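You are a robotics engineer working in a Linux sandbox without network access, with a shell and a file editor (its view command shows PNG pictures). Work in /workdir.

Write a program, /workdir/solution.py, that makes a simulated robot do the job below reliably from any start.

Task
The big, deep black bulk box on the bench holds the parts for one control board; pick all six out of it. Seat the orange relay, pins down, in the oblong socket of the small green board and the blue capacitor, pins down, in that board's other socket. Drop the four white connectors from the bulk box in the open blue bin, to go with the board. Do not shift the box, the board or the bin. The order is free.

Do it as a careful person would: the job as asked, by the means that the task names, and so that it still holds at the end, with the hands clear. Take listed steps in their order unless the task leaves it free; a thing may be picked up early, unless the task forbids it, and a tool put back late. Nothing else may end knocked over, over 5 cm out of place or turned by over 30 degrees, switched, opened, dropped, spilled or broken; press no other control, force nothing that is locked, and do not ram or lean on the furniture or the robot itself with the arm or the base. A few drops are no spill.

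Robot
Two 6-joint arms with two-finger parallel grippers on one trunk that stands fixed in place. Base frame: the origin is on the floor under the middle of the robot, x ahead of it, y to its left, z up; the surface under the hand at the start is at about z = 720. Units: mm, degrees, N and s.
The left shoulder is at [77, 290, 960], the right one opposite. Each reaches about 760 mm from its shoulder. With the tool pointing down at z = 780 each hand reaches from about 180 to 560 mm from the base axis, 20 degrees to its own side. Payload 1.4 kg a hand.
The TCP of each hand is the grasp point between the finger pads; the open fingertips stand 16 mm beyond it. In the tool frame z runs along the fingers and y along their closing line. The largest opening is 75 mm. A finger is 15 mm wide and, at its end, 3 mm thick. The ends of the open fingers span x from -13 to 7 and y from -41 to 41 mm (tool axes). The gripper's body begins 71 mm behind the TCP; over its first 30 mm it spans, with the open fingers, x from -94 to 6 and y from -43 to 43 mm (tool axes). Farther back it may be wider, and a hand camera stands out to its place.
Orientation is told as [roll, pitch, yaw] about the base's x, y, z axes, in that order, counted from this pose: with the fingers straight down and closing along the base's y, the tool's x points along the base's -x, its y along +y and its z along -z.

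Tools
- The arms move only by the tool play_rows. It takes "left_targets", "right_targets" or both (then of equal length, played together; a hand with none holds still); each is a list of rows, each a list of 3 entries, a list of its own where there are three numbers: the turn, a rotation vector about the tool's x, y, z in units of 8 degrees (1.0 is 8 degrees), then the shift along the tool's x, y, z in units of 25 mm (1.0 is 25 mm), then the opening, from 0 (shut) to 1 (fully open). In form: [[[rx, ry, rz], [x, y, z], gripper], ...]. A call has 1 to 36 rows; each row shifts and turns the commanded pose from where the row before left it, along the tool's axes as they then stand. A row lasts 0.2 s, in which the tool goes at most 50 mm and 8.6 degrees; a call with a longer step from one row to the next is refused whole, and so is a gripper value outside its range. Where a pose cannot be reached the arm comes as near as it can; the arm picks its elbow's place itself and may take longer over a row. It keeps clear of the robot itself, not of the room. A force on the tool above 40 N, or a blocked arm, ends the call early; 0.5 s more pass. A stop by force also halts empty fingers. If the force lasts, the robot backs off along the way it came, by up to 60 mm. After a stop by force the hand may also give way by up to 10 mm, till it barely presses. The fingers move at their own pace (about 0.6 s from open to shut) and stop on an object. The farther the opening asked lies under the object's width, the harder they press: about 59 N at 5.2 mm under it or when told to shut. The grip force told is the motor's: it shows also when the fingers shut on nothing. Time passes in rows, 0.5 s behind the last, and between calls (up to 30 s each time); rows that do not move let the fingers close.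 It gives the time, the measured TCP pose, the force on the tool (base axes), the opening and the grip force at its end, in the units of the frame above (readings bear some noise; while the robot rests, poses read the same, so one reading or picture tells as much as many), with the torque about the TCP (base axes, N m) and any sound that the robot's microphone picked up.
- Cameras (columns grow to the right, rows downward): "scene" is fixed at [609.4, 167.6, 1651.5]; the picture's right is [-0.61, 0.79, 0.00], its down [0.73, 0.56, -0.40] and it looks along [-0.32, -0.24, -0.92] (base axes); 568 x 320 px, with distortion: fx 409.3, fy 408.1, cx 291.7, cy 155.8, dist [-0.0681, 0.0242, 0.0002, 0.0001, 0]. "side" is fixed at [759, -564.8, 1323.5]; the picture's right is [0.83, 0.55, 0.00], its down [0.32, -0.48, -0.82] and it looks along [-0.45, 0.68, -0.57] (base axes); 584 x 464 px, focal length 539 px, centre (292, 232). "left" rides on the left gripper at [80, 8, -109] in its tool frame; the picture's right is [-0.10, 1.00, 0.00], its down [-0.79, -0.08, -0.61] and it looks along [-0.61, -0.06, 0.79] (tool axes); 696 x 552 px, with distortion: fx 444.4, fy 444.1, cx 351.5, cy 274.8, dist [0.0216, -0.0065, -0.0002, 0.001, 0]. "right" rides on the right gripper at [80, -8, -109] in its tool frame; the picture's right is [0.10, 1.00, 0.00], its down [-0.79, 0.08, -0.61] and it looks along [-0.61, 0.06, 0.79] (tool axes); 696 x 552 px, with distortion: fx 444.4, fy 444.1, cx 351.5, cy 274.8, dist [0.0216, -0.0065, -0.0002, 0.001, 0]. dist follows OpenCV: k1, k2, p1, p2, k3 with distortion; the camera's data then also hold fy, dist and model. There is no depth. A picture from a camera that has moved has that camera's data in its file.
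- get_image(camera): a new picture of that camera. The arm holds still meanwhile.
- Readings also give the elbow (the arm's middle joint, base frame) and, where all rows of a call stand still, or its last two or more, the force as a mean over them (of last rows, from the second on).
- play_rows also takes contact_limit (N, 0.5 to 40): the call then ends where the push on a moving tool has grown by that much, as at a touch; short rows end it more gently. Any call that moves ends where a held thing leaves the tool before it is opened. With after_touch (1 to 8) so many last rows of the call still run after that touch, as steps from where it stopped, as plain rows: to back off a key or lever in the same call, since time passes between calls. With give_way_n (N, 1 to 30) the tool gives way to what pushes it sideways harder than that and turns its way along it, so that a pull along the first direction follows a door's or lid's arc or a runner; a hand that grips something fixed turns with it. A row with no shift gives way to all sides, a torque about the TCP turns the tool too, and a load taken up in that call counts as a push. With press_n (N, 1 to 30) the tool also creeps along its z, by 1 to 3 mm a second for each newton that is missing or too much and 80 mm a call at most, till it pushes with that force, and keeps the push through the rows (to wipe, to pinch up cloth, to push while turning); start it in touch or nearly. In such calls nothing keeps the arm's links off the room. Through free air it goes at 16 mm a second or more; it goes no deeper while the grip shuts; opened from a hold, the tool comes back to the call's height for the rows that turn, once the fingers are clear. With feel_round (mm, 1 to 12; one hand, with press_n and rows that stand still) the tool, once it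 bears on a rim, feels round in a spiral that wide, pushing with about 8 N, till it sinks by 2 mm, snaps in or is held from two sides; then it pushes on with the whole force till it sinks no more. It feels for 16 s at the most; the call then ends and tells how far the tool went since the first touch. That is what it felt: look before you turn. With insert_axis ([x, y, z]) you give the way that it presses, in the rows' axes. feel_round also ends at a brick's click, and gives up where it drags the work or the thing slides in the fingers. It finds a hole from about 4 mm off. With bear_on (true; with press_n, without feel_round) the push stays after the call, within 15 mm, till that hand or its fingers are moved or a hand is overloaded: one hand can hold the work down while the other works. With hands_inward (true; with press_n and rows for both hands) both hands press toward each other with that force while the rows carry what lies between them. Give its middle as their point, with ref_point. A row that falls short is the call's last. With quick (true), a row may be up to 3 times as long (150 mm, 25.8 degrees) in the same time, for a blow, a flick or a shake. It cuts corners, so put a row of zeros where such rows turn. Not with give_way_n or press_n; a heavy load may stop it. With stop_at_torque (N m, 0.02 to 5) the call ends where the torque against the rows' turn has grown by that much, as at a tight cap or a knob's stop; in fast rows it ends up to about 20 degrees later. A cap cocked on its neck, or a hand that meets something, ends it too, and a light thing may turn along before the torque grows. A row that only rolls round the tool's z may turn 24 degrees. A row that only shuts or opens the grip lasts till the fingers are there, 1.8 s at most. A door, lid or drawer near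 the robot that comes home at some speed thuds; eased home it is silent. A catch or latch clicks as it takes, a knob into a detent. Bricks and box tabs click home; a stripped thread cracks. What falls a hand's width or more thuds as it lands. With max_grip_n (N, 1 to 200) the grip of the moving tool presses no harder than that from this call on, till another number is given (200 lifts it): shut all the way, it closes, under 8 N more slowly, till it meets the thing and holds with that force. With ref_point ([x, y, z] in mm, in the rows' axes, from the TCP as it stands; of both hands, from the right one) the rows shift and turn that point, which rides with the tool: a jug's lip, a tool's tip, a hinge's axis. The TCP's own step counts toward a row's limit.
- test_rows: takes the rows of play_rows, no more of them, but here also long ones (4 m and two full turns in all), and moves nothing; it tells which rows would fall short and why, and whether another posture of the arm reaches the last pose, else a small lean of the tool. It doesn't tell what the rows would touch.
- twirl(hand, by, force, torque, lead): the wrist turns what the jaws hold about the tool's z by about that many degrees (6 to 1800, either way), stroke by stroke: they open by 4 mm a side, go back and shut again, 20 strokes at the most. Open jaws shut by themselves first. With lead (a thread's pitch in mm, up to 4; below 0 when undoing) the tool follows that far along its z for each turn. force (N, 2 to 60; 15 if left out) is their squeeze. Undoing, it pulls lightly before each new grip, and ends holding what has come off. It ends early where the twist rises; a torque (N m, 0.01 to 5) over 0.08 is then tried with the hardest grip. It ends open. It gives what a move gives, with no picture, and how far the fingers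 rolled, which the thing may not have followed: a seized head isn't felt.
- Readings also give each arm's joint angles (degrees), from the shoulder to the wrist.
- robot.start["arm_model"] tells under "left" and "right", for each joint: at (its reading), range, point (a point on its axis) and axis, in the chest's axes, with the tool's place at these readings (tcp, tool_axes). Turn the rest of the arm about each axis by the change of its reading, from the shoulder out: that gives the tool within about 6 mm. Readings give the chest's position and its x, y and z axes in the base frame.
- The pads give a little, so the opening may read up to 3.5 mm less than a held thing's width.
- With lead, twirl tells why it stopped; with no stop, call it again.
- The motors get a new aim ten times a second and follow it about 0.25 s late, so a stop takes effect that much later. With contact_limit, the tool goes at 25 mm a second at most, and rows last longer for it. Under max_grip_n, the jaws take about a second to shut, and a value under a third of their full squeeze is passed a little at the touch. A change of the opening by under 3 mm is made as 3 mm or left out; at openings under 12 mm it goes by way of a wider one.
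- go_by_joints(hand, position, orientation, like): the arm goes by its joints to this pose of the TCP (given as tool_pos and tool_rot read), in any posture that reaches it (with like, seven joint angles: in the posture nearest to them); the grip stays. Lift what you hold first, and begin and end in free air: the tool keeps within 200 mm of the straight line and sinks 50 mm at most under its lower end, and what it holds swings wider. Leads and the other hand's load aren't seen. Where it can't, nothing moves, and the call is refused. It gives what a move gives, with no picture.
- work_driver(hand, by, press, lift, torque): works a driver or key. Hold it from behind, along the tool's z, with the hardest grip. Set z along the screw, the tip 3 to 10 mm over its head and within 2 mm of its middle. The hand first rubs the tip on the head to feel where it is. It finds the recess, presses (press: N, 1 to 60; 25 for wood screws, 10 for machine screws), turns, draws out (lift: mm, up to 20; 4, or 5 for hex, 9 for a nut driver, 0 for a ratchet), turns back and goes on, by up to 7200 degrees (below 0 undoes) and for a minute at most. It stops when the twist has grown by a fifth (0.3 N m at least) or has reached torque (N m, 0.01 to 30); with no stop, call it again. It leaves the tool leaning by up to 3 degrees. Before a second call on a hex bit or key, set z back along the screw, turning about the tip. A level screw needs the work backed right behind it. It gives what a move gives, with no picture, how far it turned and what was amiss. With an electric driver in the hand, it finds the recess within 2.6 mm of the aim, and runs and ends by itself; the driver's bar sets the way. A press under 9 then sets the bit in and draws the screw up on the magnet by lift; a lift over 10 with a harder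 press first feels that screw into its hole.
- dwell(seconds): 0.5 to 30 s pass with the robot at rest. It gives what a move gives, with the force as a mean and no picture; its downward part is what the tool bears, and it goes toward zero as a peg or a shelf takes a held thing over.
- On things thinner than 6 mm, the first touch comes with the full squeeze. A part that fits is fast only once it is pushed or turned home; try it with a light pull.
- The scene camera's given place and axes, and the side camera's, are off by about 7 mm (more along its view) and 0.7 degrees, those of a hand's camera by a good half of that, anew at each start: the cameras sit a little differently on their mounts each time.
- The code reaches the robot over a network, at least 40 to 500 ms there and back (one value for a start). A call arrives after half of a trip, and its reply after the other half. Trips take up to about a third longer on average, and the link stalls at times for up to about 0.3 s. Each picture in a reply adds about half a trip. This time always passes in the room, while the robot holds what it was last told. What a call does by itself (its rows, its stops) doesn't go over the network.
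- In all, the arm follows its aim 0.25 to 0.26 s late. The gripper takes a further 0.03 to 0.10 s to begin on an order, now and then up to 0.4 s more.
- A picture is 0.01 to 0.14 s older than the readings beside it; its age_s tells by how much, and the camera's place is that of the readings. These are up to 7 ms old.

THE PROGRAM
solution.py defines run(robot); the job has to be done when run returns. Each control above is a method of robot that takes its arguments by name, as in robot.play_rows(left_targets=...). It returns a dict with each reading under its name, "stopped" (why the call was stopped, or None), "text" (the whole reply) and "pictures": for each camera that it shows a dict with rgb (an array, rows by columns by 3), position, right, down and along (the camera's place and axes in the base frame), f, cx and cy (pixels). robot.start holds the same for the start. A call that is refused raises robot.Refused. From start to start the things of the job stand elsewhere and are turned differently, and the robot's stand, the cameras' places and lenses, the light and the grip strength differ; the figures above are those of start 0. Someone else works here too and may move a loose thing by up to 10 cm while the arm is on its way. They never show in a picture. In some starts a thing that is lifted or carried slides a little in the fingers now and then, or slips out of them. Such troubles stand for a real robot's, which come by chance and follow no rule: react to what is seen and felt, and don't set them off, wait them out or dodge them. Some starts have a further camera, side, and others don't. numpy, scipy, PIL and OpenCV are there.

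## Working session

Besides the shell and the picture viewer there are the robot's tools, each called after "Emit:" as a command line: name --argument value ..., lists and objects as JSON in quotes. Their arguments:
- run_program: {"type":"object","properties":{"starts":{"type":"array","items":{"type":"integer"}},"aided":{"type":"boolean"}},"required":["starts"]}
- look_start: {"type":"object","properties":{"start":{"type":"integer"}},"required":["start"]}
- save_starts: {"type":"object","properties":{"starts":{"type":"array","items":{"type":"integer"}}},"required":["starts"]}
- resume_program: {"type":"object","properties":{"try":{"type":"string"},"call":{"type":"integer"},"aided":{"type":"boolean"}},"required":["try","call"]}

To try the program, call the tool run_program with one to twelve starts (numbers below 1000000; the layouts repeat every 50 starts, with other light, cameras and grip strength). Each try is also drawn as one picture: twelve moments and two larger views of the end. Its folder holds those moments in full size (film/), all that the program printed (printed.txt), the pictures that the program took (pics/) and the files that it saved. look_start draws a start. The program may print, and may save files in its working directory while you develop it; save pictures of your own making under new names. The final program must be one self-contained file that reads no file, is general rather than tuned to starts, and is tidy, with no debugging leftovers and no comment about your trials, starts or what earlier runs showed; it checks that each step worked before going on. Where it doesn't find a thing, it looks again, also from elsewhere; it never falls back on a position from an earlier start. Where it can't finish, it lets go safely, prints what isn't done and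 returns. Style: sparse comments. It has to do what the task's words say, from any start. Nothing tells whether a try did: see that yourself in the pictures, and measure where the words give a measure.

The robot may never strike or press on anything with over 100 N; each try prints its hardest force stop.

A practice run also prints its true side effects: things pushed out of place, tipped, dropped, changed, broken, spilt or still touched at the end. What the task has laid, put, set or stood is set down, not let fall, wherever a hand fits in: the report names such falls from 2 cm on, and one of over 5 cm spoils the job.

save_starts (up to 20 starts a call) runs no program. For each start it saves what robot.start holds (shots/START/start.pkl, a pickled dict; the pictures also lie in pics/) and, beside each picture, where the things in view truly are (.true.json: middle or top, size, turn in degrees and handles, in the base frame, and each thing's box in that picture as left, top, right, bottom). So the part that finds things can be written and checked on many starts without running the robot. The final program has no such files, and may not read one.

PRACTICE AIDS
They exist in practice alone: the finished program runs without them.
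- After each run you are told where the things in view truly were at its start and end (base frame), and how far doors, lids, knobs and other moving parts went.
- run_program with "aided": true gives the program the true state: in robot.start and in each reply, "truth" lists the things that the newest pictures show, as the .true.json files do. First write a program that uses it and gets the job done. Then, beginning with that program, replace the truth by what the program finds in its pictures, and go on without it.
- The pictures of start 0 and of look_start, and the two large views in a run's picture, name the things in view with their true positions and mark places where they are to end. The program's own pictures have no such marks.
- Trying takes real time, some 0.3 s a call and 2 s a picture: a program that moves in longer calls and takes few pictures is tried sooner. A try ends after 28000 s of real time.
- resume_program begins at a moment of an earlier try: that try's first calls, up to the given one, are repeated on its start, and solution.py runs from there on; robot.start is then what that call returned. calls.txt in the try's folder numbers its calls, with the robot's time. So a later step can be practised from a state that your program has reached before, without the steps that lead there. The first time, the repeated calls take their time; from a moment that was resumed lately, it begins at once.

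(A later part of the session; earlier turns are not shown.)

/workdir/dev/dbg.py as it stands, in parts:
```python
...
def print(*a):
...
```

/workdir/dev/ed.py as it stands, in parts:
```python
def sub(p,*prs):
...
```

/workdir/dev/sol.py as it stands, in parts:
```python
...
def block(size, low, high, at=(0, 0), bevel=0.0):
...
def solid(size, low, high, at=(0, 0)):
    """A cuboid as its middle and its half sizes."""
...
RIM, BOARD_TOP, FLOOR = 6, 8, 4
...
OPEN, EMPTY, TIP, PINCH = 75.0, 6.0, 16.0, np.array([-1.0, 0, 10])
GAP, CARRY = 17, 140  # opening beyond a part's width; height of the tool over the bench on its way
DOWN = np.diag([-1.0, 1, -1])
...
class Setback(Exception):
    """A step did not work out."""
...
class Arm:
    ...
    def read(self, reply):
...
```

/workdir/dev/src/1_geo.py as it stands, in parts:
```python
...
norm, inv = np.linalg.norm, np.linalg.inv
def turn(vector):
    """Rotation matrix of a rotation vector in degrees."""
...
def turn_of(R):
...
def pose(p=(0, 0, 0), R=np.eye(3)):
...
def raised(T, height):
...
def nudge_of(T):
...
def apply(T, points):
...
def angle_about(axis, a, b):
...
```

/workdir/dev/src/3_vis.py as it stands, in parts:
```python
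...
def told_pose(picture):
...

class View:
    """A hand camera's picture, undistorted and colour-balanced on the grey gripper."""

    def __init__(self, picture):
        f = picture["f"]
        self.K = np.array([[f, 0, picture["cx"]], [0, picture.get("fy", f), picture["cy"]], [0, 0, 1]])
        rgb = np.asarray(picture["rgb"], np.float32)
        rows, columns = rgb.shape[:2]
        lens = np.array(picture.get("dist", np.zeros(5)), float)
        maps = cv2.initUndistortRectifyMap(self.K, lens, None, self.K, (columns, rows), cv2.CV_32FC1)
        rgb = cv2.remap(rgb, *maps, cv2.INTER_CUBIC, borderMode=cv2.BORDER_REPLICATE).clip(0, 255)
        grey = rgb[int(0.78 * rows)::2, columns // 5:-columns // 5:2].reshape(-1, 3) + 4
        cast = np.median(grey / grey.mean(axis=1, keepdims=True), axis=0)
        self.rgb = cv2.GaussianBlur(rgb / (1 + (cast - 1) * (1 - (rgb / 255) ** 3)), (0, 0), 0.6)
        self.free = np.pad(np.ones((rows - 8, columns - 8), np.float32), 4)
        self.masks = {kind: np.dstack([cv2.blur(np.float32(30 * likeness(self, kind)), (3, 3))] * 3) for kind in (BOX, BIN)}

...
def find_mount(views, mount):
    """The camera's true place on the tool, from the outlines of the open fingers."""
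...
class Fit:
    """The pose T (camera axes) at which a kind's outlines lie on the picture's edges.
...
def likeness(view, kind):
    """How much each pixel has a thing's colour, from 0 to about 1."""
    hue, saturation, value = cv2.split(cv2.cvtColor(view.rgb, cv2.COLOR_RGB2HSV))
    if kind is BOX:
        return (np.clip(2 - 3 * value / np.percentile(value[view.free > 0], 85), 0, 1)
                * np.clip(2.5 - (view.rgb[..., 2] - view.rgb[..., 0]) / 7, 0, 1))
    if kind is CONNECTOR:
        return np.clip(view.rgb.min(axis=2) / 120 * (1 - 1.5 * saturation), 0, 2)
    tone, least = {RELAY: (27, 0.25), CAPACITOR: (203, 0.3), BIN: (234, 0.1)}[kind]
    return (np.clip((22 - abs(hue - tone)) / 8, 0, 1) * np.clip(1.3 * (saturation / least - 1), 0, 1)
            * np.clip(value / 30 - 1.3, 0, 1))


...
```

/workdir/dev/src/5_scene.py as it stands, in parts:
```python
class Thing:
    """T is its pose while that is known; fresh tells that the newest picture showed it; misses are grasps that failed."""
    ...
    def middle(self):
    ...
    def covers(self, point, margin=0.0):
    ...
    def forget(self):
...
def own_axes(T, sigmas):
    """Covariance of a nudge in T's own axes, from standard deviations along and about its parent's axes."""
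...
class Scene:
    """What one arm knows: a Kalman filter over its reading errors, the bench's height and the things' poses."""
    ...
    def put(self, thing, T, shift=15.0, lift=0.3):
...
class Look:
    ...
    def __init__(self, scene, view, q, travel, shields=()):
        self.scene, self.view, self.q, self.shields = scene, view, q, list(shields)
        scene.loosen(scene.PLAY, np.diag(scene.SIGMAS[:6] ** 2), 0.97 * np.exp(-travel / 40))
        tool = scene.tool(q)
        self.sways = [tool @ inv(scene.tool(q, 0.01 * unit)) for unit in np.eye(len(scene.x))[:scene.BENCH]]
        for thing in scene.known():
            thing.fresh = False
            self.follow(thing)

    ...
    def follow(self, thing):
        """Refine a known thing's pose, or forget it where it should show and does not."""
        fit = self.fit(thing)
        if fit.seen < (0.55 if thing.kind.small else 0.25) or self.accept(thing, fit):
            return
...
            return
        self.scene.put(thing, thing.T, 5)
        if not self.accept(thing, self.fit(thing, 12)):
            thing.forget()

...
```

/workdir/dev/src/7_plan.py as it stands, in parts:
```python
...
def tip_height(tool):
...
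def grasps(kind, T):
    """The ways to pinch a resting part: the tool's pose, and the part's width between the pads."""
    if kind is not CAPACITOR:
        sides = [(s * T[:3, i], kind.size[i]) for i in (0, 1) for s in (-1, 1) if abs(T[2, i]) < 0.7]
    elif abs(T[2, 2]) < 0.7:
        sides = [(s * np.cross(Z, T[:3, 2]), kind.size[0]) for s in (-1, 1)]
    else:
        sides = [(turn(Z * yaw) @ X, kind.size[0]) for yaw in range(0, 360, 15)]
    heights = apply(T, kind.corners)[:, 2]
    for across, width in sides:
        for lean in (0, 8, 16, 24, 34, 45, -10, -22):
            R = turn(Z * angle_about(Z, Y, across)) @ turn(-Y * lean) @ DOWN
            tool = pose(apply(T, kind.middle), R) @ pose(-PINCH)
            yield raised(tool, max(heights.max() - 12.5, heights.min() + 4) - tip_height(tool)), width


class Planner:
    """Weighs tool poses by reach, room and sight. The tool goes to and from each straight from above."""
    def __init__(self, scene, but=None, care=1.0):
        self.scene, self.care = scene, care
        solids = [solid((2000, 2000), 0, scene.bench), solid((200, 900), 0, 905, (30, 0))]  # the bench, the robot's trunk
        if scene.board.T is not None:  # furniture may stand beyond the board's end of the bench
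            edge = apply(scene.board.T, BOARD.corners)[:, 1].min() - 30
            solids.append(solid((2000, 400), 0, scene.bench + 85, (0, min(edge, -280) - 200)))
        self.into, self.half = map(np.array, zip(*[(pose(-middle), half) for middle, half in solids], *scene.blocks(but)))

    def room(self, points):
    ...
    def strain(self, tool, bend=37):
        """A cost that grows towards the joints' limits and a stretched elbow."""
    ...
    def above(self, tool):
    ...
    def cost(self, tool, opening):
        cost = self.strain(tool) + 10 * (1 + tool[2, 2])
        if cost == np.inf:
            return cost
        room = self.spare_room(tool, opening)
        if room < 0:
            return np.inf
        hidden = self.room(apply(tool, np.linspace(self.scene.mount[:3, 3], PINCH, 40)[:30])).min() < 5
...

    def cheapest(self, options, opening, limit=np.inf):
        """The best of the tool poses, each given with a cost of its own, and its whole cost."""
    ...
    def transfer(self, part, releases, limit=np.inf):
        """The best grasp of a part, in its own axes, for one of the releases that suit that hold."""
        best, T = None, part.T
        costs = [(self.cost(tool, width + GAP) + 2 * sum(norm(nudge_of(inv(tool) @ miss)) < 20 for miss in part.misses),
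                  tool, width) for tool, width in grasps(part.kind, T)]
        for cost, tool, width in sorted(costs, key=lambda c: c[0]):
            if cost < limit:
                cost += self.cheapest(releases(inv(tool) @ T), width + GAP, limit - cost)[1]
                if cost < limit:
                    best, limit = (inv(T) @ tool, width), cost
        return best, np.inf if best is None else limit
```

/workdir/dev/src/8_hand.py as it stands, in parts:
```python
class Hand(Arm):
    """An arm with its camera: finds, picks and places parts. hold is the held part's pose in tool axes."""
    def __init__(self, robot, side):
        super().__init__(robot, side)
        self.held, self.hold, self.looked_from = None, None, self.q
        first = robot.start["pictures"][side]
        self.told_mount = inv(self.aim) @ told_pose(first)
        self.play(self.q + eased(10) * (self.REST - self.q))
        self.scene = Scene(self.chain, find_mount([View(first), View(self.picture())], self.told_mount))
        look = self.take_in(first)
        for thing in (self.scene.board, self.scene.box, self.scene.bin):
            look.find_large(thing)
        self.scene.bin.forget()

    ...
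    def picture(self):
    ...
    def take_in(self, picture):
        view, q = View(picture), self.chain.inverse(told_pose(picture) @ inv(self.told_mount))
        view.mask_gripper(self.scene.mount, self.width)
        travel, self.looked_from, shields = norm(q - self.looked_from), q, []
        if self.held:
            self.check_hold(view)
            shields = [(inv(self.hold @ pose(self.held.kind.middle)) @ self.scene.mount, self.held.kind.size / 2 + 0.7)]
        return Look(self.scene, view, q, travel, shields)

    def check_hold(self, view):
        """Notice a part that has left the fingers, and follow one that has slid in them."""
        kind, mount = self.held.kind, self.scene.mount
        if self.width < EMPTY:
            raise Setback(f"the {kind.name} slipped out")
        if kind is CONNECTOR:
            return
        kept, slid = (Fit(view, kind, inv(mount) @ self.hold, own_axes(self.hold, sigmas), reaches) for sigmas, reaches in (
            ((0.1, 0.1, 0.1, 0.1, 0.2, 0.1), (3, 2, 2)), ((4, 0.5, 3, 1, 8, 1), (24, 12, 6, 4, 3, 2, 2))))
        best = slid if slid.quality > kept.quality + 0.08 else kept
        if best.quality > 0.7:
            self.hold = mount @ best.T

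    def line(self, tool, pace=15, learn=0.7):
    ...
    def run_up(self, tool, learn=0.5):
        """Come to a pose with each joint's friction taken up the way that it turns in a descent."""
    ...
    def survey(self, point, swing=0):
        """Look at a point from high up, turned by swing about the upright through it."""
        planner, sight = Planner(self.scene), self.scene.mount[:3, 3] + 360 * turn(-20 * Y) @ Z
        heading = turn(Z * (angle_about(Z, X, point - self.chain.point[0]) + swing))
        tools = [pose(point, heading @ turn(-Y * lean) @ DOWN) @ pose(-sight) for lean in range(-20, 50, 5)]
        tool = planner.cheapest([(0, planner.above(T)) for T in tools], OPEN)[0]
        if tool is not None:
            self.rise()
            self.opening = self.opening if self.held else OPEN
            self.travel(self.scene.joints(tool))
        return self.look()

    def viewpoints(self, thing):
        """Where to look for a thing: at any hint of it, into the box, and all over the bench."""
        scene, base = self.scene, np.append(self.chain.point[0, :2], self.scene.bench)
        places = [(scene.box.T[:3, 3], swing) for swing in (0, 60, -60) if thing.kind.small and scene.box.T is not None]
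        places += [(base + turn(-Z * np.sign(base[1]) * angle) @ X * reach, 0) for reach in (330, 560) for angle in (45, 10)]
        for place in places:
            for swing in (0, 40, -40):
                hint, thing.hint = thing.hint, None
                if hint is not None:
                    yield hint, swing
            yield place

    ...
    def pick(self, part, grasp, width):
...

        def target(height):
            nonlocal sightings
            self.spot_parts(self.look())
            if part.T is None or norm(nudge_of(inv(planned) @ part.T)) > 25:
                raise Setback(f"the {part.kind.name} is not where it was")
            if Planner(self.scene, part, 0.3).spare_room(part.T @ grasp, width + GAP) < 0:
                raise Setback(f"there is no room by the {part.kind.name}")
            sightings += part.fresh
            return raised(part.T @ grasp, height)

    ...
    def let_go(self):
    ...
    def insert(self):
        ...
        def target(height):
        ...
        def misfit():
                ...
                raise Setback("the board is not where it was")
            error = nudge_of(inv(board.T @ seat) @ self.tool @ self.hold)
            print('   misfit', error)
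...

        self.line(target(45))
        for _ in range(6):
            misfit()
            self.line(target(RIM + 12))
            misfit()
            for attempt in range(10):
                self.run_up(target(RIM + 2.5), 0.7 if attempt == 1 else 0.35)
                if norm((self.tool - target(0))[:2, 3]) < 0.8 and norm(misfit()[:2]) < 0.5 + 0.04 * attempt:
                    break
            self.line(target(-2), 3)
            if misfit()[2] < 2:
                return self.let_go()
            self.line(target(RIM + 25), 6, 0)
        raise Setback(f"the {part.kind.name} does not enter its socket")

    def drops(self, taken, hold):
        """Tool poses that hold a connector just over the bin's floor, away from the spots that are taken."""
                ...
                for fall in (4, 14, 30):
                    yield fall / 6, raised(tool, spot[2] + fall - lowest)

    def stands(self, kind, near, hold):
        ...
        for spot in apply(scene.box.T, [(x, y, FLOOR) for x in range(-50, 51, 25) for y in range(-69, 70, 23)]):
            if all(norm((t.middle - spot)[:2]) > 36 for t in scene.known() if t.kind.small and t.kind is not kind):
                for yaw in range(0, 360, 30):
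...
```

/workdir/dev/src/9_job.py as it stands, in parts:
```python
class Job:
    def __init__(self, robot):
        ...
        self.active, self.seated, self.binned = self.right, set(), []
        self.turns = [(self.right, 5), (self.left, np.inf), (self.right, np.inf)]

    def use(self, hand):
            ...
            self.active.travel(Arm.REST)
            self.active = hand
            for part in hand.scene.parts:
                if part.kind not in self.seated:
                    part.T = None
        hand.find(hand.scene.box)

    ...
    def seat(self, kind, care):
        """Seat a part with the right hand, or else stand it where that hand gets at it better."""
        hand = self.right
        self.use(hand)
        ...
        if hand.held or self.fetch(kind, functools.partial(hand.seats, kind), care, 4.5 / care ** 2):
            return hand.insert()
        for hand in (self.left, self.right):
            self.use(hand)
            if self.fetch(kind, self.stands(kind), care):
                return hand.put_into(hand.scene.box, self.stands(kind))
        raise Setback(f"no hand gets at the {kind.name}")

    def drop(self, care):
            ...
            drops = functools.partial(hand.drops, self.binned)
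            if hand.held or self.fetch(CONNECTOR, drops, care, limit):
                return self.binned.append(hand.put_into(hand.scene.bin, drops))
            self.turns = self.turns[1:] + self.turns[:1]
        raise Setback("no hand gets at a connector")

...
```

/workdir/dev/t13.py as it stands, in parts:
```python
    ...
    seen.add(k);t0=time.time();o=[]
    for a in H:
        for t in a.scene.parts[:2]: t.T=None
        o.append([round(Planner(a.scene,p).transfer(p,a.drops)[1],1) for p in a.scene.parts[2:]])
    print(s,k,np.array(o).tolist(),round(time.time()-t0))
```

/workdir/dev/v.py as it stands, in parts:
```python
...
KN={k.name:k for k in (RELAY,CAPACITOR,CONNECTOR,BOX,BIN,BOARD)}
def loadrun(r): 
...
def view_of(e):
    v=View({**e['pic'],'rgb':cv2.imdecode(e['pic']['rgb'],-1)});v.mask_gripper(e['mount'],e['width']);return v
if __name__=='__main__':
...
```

View /tmp/a.png

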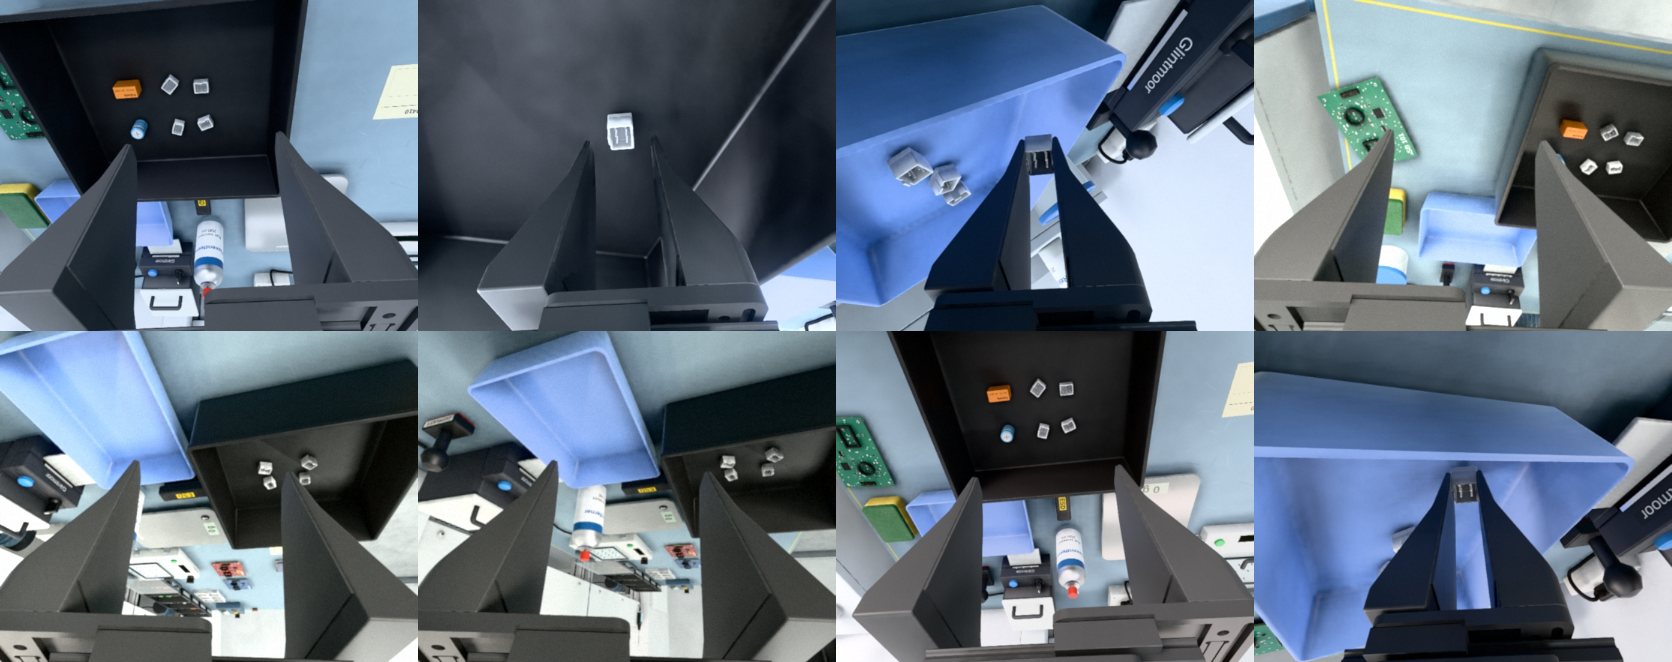

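```bash
cd /workdir/dev; python3 - <<'E'
from ed import sub
sub('src/3_vis.py','''class View:
    """A hand camera's picture, undistorted and colour-balanced on the grey gripper."""

    def __init__(self, picture):''','''def colour_cast(picture):
    """The tint of the grey gripper at the foot of a hand camera's picture."""
    rgb = np.asarray(picture["rgb"], np.float32)
    rows, columns = rgb.shape[:2]
    grey = rgb[int(0.78 * rows):, columns // 5:-columns // 5].reshape(-1, 3) + 4
    return np.median(grey / grey.mean(axis=1, keepdims=True), axis=0)


class View:
    """A hand camera's picture, undistorted and colour-balanced."""

    def __init__(self, picture, cast):''','''        grey = rgb[int(0.78 * rows)::2, columns // 5:-columns // 5:2].reshape(-1, 3) + 4
        cast = np.median(grey / grey.mean(axis=1, keepdims=True), axis=0)
''','','BIN: (234, 0.1)','BIN: (231, 0.1)')
sub('src/5_scene.py','0.97 * np.exp(-travel / 40)','0.85 * np.exp(-travel / 40)',
'''        fit = self.fit(thing)
        if fit.seen < (0.55''','''        container = thing.kind in (BOX, BIN)
        if container and self.camera[2, 3] < self.scene.bench + 170:
            return
        fit = self.fit(thing)
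        if fit.seen < (0.55''','''        if thing.kind in (BOX, BIN) and (fit.seen < 0.4 or fit.quality > 0.4):''','''        if container and (fit.seen < 0.45 or fit.quality > 0.3):''',
'self.scene.put(thing, thing.T, 5)','self.scene.put(thing, thing.T, 5, 0.3 if container else 0.8)')
sub('src/7_plan.py','''    """The ways to pinch a resting part: the tool's pose, and the part's width between the pads."""''',
'''    """The ways to pinch a resting part: a cost, the tool's pose, and the part's width between the pads."""''',
'''    for across, width in sides:
        for lean in (0, 8, 16, 24, 34, 45, -10, -22):
            R = turn(Z * angle_about(Z, Y, across)) @ turn(-Y * lean) @ DOWN
            tool = pose(apply(T, kind.middle), R) @ pose(-PINCH)
            yield raised(tool, max(heights.max() - 12.5, heights.min() + 4) - tip_height(tool)), width
''','''    for (across, width), lean, roll in itertools.product(sides, (0, 8, 16, 24, 34, 42, -10, -22), (0, -12, 12, -24, 24)):
        R = turn(Z * angle_about(Z, Y, across)) @ turn(X * roll) @ turn(-Y * lean) @ DOWN
        tool = pose(apply(T, kind.middle), R) @ pose(-PINCH)
        yield abs(roll) / 3, raised(tool, max(heights.max() - 12.5, heights.min() + 4) - tip_height(tool)), width
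''','''        best, T = None, part.T
        costs = [(self.cost(tool, width + GAP) + 2 * sum(norm(nudge_of(inv(tool) @ miss)) < 20 for miss in part.misses),
                  tool, width) for tool, width in grasps(part.kind, T)]
''','''        best, T, costs = None, part.T, []
        for cost, tool, width in grasps(part.kind, T):
            cost += 2 * sum(norm(nudge_of(inv(tool) @ miss)) < 20 for miss in part.misses)
            if cost < limit:
                costs.append((cost + self.cost(tool, width + GAP), tool, width))
''','''        self.into, self.half =''','''        if scene.bin.T is not None:  # tall things may stand at the back of the bench
            solids.append(solid((400, 2000), 0, scene.bench + 160, (scene.bin.middle[0] + 240, 0)))
        self.into, self.half =''',
'''        hidden = self.room(apply(tool, np.linspace(self.scene.mount[:3, 3], PINCH, 40)[:30])).min() < 5
        return cost + np.exp(-room / 3) + 2 * hidden + self.strain(self.above(tool), 27)
''','''        return cost + np.exp(-room / 3) + 3 * self.hidden(tool, PINCH) + self.strain(self.above(tool), 27)

    def hidden(self, tool, point):
        """Whether something stands between the camera and a point, given in tool axes."""
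        ray = np.linspace(self.scene.mount[:3, 3], point, 60)
        return self.room(apply(tool, ray[norm(ray - point, axis=1) > 35])).min() < 5
''')
sub('src/8_hand.py','''self.held, self.hold, self.looked_from = None, None, self.q''','self.held, self.hold, self.gripped, self.looked_from = None, None, None, self.q',
'''        self.told_mount = inv(self.aim) @ told_pose(first)
''','''        self.told_mount, self.cast = inv(self.aim) @ told_pose(first), colour_cast(first)
''','find_mount([View(first), View(self.picture())], self','find_mount([View(p, self.cast) for p in (first, self.picture())], self','View(picture),','View(picture, self.cast),',
'''        kept, slid = (Fit(view, kind, inv(mount) @ self.hold, own_axes(self.hold, sigmas), reaches) for sigmas, reaches in (
            ((0.1, 0.1, 0.1, 0.1, 0.2, 0.1), (3, 2, 2)), ((4, 0.5, 3, 1, 8, 1), (24, 12, 6, 4, 3, 2, 2))))
        best = slid if slid.quality > kept.quality + 0.08 else kept
        if best.quality > 0.7:
            self.hold = mount @ best.T
''','''        level = turn(Y * angle_about(Y, self.gripped[:3, 2], Z)) @ self.gripped[:3, :3]
        kept, slid = (Fit(view, kind, inv(mount) @ self.gripped, own_axes(level, sigmas), (reach, 12, 6, 4, 3, 2, 2))
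                      for sigmas, reach in (((1.5, 0.15, 0.3, 0.3, 1, 0.3), 12), ((4, 0.3, 3, 1, 8, 1), 24)))
        if slid.quality > max(kept.quality + 0.08, 0.7):
            self.gripped = self.hold = mount @ slid.T
        elif kept.quality > 0.7:
            self.hold = mount @ kept.T
''',
'''        planner, sight = Planner(self.scene), self.scene.mount[:3, 3] + 360 * turn(-20 * Y) @ Z
        heading = turn(Z * (angle_about(Z, X, point - self.chain.point[0]) + swing))
        tools = [pose(point, heading @ turn(-Y * lean) @ DOWN) @ pose(-sight) for lean in range(-20, 50, 5)]
        tool = planner.cheapest([(0, planner.above(T)) for T in tools], OPEN)[0]
''','''        planner, options = Planner(self.scene), []
        heading = turn(Z * (angle_about(Z, X, point - self.chain.point[0]) + swing))
        for lean, distance in itertools.product(range(-20, 50, 5), (360, 290)):
            sight = self.scene.mount[:3, 3] + distance * turn(-20 * Y) @ Z
            tool = planner.above(pose(point, heading @ turn(-Y * lean) @ DOWN) @ pose(-sight))
            options.append((2 * (distance < 360) + 5 * planner.hidden(tool, sight), tool))
        tool = planner.cheapest(options, OPEN)[0]
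''','''        places = [(scene.box.T[:3, 3], swing) for swing in (0, 60, -60) if thing.kind.small and scene.box.T is not None]
''','''        inside = [(0, 0, FLOOR), *block((190, 230), FLOOR, FLOOR)] if thing.kind.small and scene.box.T is not None else []
        places = [(apply(scene.box.T, point), 0) for point in inside]
''','''        def target(height):
            return raised(board.T @ seat @ inv(self.hold), height)
''','''        def target(height):
            return raised(board.T @ aim @ inv(self.hold), height)
''','inv(board.T @ seat) @ self.tool','inv(board.T @ aim) @ self.tool',
'''        self.line(target(45))
        for _ in range(6):
            misfit()
            self.line(target(RIM + 12))
            misfit()
            for attempt in range(10):
                self.run_up(target(RIM + 2.5), 0.7 if attempt == 1 else 0.35)
                if norm((self.tool - target(0))[:2, 3]) < 0.8 and norm(misfit()[:2]) < 0.5 + 0.04 * attempt:
                    break
            self.line(target(-2), 3)
            if misfit()[2] < 2:
                return self.let_go()
            self.line(target(RIM + 25), 6, 0)
''','''        # The camera is least sure of distances, so later tries vary along its line of sight.
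        for offset in (0, 0, 0.7, -0.7, 1.4, -1.4):
            aim = seat @ pose(offset * np.cross(self.hold[1, :3], Z))
            self.line(target(35), 10, 0.7 * (self.tool[2, 3] > target(35)[2, 3]))
            misfit()
            self.line(target(RIM + 12))
            misfit()
            for attempt in range(10):
                self.run_up(target(RIM + 2), 0.7 if attempt == 1 else 0.35)
                if norm((self.tool - target(0))[:2, 3]) < 0.8 and norm(misfit()[:2]) < 0.45 + 0.04 * attempt:
                    break
            for height in (1.5, -2):
                self.line(target(height), 3, 0)
                error = misfit()
                if norm(error[:2]) > 2:
                    break
                if error[2] < 1.6:
                    return self.let_go()
''','''                    yield fall / 6, raised(tool, spot[2] + fall - lowest)
''','''                    release = raised(tool, spot[2] + fall - lowest)
                    camera = (release @ scene.mount)[:3, 3]
                    if camera[2] > scene.bench + BOX.size[2] + 30 or not scene.box.covers(camera, 30):
                        yield fall / 6, release
''','if t.kind.small and t.kind is not kind):','if t.kind.small):')
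sub('src/9_job.py','''            self.active = hand
            for part in hand.scene.parts:
                if part.kind not in self.seated:
                    part.T = None
''','''            for part, twin in zip(hand.scene.parts, self.active.scene.parts):
                if part.kind not in self.seated:
                    twin.forget()
                    part.T, part.hint = None, twin.hint
            self.active = hand
''','''            return hand.insert()
        for hand in''','''            return hand.insert()
        self.restage(kind, care)

    def restage(self, kind, care):
        """Stand a part where the right hand gets at it better."""
        for hand in''','''        """Seat a part with the right hand, or else stand it where that hand gets at it better."""
''','','''        raise Setback("no hand gets at a connector")''','''        self.restage(CONNECTOR, care)''',
'[(self.right, 5), (self.left, np.inf), (self.right, np.inf)]','[(self.right, 9), (self.left, 7)]','drops, care, limit)','drops, care, limit / care)')
sub('v.py',"cv2.imdecode(e['pic']['rgb'],-1)});","cv2.imdecode(e['pic']['rgb'],-1)},e['cast']);","    return L\n","    C={e['side']:colour_cast({'rgb':cv2.imdecode(e['pic']['rgb'],-1)}) for e in L[:2]}\n    for e in L: e['cast']=C[e['side']]\n    return L\n")
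s=open('t13.py').read()
s=s[:s.index("    for a in H:")]+'''    for a in H:
        for t in a.scene.parts[:2]: t.T=None
        o.append([round(Planner(a.scene,p).transfer(p,functools.partial(a.drops,[]),12)[1],1) for p in a.scene.parts[2:]])
        tk=[];c=[];hold=pose((0,0,20),DOWN)
        for i in range(4):
            T,cc=Planner(a.scene).cheapest(a.drops(tk,hold),31);c.append(round(cc,1))
            if T is not None: tk.append((T@hold)[:3,3])
        o.append(c)
    print(s,np.int32(k),np.array(o).tolist(),round(time.time()-t0))
'''
open('t13.py','w').write(s)
E
bash build.sh dbg.py; python3 t13.py; cat > t16.py <<'E'
from v import *
import glob
for r in sorted(sum([glob.glob(f'/workdir/runs/{a}*') for a in sys.argv[1:]],[])):
    r=r.split('/')[-1];L=loadrun(r);h=Hand.__new__(Hand);h.scene=Scene(None,None);S=[]
    for i,e in enumerate(L):
        n,T,_=e['items'][-1] if e['items'] else ('',0,0)
        if e['width']>20 or n not in('relay','capacitor') or norm((e['mount']@T)[:3,3])>45:
            if len(S)>3: S=np.array(S);print(r,h.held.kind.name,len(S),'mean',S[1:].mean(0).round(1),'sd',S[1:].std(0).round(2).tolist())
            S=[];continue
        h.scene.mount=e['mount'];h.held=Thing(KN[n],0);h.width=15
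        if not S: g=h.gripped=h.hold=e['mount']@T
        h.check_hold(view_of(e));S.append(np.r_[(h.hold-g)[:3,3],turn_of(h.hold@inv(g))[1],h.gripped is not g])
E
python3 t16.py 011
```

```text
0 [ 380  110] [[inf, 8.4, 4.6, 4.1], [3.5, 3.5, 6.4, 6.2], [6.6, 6.5, 5.9, 6.4], [6.3, inf, inf, inf]] 10
3 [ 430  110] [[inf, 9.9, 9.8, 9.0], [4.5, 5.1, 6.5, 6.7], [inf, inf, inf, inf], [inf, inf, inf, inf]] 17
4 [ 330   60] [[5.4, 4.2, 3.7, 3.5], [3.5, 3.8, 3.5, 5.5], [5.8, 6.2, 5.6, 6.1], [5.9, 6.6, 5.6, inf]] 10
5 [ 330  160] [[inf, 7.2, 3.6, 3.1], [2.5, 3.5, 2.3, 3.5], [5.9, 4.4, 4.3, 4.3], [5.5, 5.6, 2.4, 6.0]] 7
7 [ 330  110] [[8.4, 4.5, 4.1, 3.8], [3.5, 3.5, 2.5, 3.5], [2.5, 2.4, 2.4, 2.4], [2.2, 5.6, 6.4, 5.3]] 5
8 [ 380  160] [[inf, 9.6, 9.4, 8.4], [3.9, 3.5, 4.4, 6.2], [6.4, 6.4, 5.7, 6.3], [6.1, 6.7, 10.0, 6.0]] 9
13 [ 380   60] [[8.1, 4.8, 4.1, 3.7], [3.5, 3.6, 3.5, 5.5], [inf, inf, inf, inf], [inf, inf, inf, inf]] 18
17 [ 430   60] [[9.2, 6.6, 4.8, 4.4], [3.8, 4.6, 3.8, 6.6], [inf, inf, inf, inf], [inf, inf, inf, inf]] 15
18 [ 430  160] [[inf, inf, inf, inf], [7.1, 6.2, 7.2, 7.7], [inf, inf, 12.0, inf], [inf, inf, inf, inf]] 18
011_start13 relay 6 mean [ 0.5 -0.1 -0.8  0.9  0.0] sd [0.25, 0.02, 0.06, 1.22, 0.0]
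011_start13 capacitor 34 mean [ 0.1 -0.1 -0.3 -0.1  0.0] sd [0.04, 0.01, 0.07, 0.06, 0.0]
011_start17 relay 9 mean [ 0.8 -0.0 -0.7  2.5  0.0] sd [0.04, 0.01, 0.15, 0.08, 0.0]
011_start17 capacitor 5 mean [ 0.1 -0.0  0.2  0.3  0.0] sd [0.1, 0.01, 0.14, 0.04, 0.0]
011_start18 relay 56 mean [-0.3  0.2 -2.0  1.7  1.0] sd [0.19, 0.17, 0.25, 0.31, 0.13]
011_start18 capacitor 5 mean [ 0.3 -0.0 -0.2  0.5  0.0] sd [0.07, 0.02, 0.09, 0.1, 0.0]
011_start2 capacitor 6 mean [ 0.0  0.1 -0.1  0.0  0.0] sd [0.03, 0.01, 0.02, 0.04, 0.0]
011_start21 relay 7 mean [ 1.7 -0.1 -1.9  2.8  1.0] sd [0.1, 0.04, 0.12, 0.05, 0.0]
011_start21 capacitor 22 mean [-1.2 -0.0  2.5  1.2  1.0] sd [0.09, 0.04, 0.1, 0.11, 0.0]
011_start5 capacitor 8 mean [ 0.1  0.0 -0.2  0.2  0.0] sd [0.03, 0.01, 0.09, 0.07, 0.0]
```

```bash
cd /workdir/dev; wc -l src/*.py dbg.py; cat src/1_geo.py src/2_kinds.py
```

```text
   61 src/1_geo.py
   69 src/2_kinds.py
  228 src/3_vis.py
   45 src/4_chain.py
  208 src/5_scene.py
   59 src/6_arm.py
  105 src/7_plan.py
  297 src/8_hand.py
   99 src/9_job.py
   55 dbg.py
 1226 total
"""Seat the relay and the capacitor on the control board and put the connectors in the bin.

The hand cameras fit outline models of the things. A filter uses these fits to learn how each arm's
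readings err, so that every grasp and insertion is steered by what the camera sees. Units: mm, degrees.
"""
import contextlib
import functools
import itertools

import cv2
import numpy as np
from scipy import ndimage
from scipy.spatial.transform import Rotation

X, Y, Z = np.eye(3)
norm, inv = np.linalg.norm, np.linalg.inv


def turn(vector):
    """Rotation matrix of a rotation vector in degrees."""
    return cv2.Rodrigues(np.radians(np.asarray(vector, float)))[0]


def turn_of(R):
    return Rotation.from_matrix(R[:3, :3]).as_rotvec(degrees=True)


def pose(p=(0, 0, 0), R=np.eye(3)):
    T = np.eye(4)
    T[:3, :3], T[:3, 3] = R, p
    return T


def raised(T, height):
    return pose(Z * height) @ T


def turned(vector, about):
    return pose(about, turn(vector)) @ pose(-about)


def nudge(v):
    return pose(v[:3], turn(v[3:]))


def nudge_of(T):
    return np.r_[T[:3, 3], turn_of(T)]


def apply(T, points):
    return np.asarray(points, float) @ T[:3, :3].T + T[:3, 3]


def wrap(angle, period=360):
    return (angle + period / 2) % period - period / 2


def angle_about(axis, a, b):
    return np.degrees(np.arctan2(np.linalg.det([axis, a, b]), a @ b - (a @ axis) * (b @ axis)))


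def block(size, low, high, at=(0, 0), bevel=0.0):
    a, b = size[0] / 2, size[1] / 2
    return np.array([[at[0] + i * x, at[1] + j * y, z] for z in {low, high}
                     for x, y in {(a - bevel, b), (a, b - bevel)} for i in (-1, 1) for j in (-1, 1)])


def drum(radius, low, high, at=(0, 0), sides=24):
    angles = (np.arange(sides) + 0.5) * 2 * np.pi / sides
    return np.array([[at[0] + radius * np.cos(a), at[1] + radius * np.sin(a), z] for z in {low, high} for a in angles])


def solid(size, low, high, at=(0, 0)):
    """A cuboid as its middle and its half sizes."""
    return np.array([[*at, (low + high) / 2], [size[0] / 2, size[1] / 2, (high - low) / 2]])


def tub(size, height, taper):
    return np.r_[block(size, height - 5, height, bevel=4), block(np.subtract(size, taper), 0, 0, bevel=4)]


def walls(size, thick):
    a, b, height = size
    return [s for side in (-0.5, 0.5) for s in (solid((thick, b), 0, height, (side * (a - thick), 0)),
                                                solid((a, thick), 0, height, (0, side * (b - thick))))]


class Kind:
    """A thing's model, with its origin under its middle.

    shapes: convex corner sets, each with weights for the fall of red, green, blue and any colour across its outline.
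    """

    def __init__(self, name, size, shapes, solids=None):
        self.name, self.size, self.shapes = name, np.array(size, float), shapes
        self.small = solids is None
        self.solids = [solid(size, 0, size[2])] if self.small else solids
        self.middle, self.corners = Z * size[2] / 2, block(size, 0, size[2])


DARK, LIGHT, GREEN, CREASE = (0, -1, 0, 0), (0, 1, 0, 0), (0, 1, -1, 0), (0, 0, 0, 0.3)
WHITE, METAL, ORANGE, BLUE = (1, 0, -0.7, 0.1), (1, 0, -1, 0), (0.8, -0.2, -0.6, 0.05), (-0.4, -0.5, 1, 0.2)
RIM, BOARD_TOP, FLOOR = 6, 8, 4
RELAY_SOCKET, CAPACITOR_SOCKET = (-35, 12), (25, 12)

RELAY = Kind("relay", (29, 15, 24), [(block((29.1, 15.1), 4.1, 23.9, bevel=0.9), ORANGE),
                                     (block((28.8, 14.95), 24, 24), CREASE)])
CAPACITOR = Kind("capacitor", (18, 18, 28), [(drum(9.06, 4.2, 27.3), BLUE), (drum(7, 28.25, 28.25), METAL)])
CONNECTOR = Kind("connector", (18, 14, 16), [(block((18, 14), 3, 14.5, bevel=0.4), WHITE)])
BOX = Kind("box", (240, 280, 85), [(tub((244, 284), 84, 20), LIGHT)], walls((244, 284, 85), 8))
BIN = Kind("bin", (210, 150, 50), [(tub((213, 153), 48.5, 12), LIGHT)], walls((212, 152, 50), 8))
BOARD = Kind("board", (130, 90, BOARD_TOP),
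             [(block((130.4, 90.6), 7.7, 7.7), GREEN),
              (block((36.95, 23.1), 7.7, BOARD_TOP + RIM, RELAY_SOCKET), DARK),
              (drum(13.42, 7.7, BOARD_TOP + RIM, CAPACITOR_SOCKET, 12), DARK),
              (block((13.7, 11.4), 7.7, 10.3, (19.8, -22)), DARK),
              (block((7.6, 25.3), 7.7, 10.8, (56.8, 0)), DARK)],
             [solid((130, 90), 0, BOARD_TOP), solid((38, 24), 0, BOARD_TOP + RIM, RELAY_SOCKET),
              solid((26, 26), 0, BOARD_TOP + RIM, CAPACITOR_SOCKET)])
SOCKETS = {RELAY: pose((*RELAY_SOCKET, BOARD_TOP)), CAPACITOR: pose((*CAPACITOR_SOCKET, BOARD_TOP))}

# The gripper in tool axes; a finger's y counts from its pad.
OPEN, EMPTY, TIP, PINCH = 75.0, 6.0, 16.0, np.array([-1.0, 0, 10])
GAP, CARRY = 17, 140  # opening beyond a part's width; height of the tool over the bench on its way
DOWN = np.diag([-1.0, 1, -1])
FINGER_EDGES = ([(6, 12.7, -25), (6, 7.7, -12.5), (6, 3.1, 13.9)],
                [(5, 0, TIP), (-4.7, 0, TIP), (-20, 0, -0.9), (-39.7, 1.5, -22.8)])
FINGER_SECTIONS = np.array([(TIP, -5, 6, 3), (-12.5, -31, 6, 8), (-27, -48, 6, 14), (-55, -48, 6, 25)])  # z, x from, to, y
```

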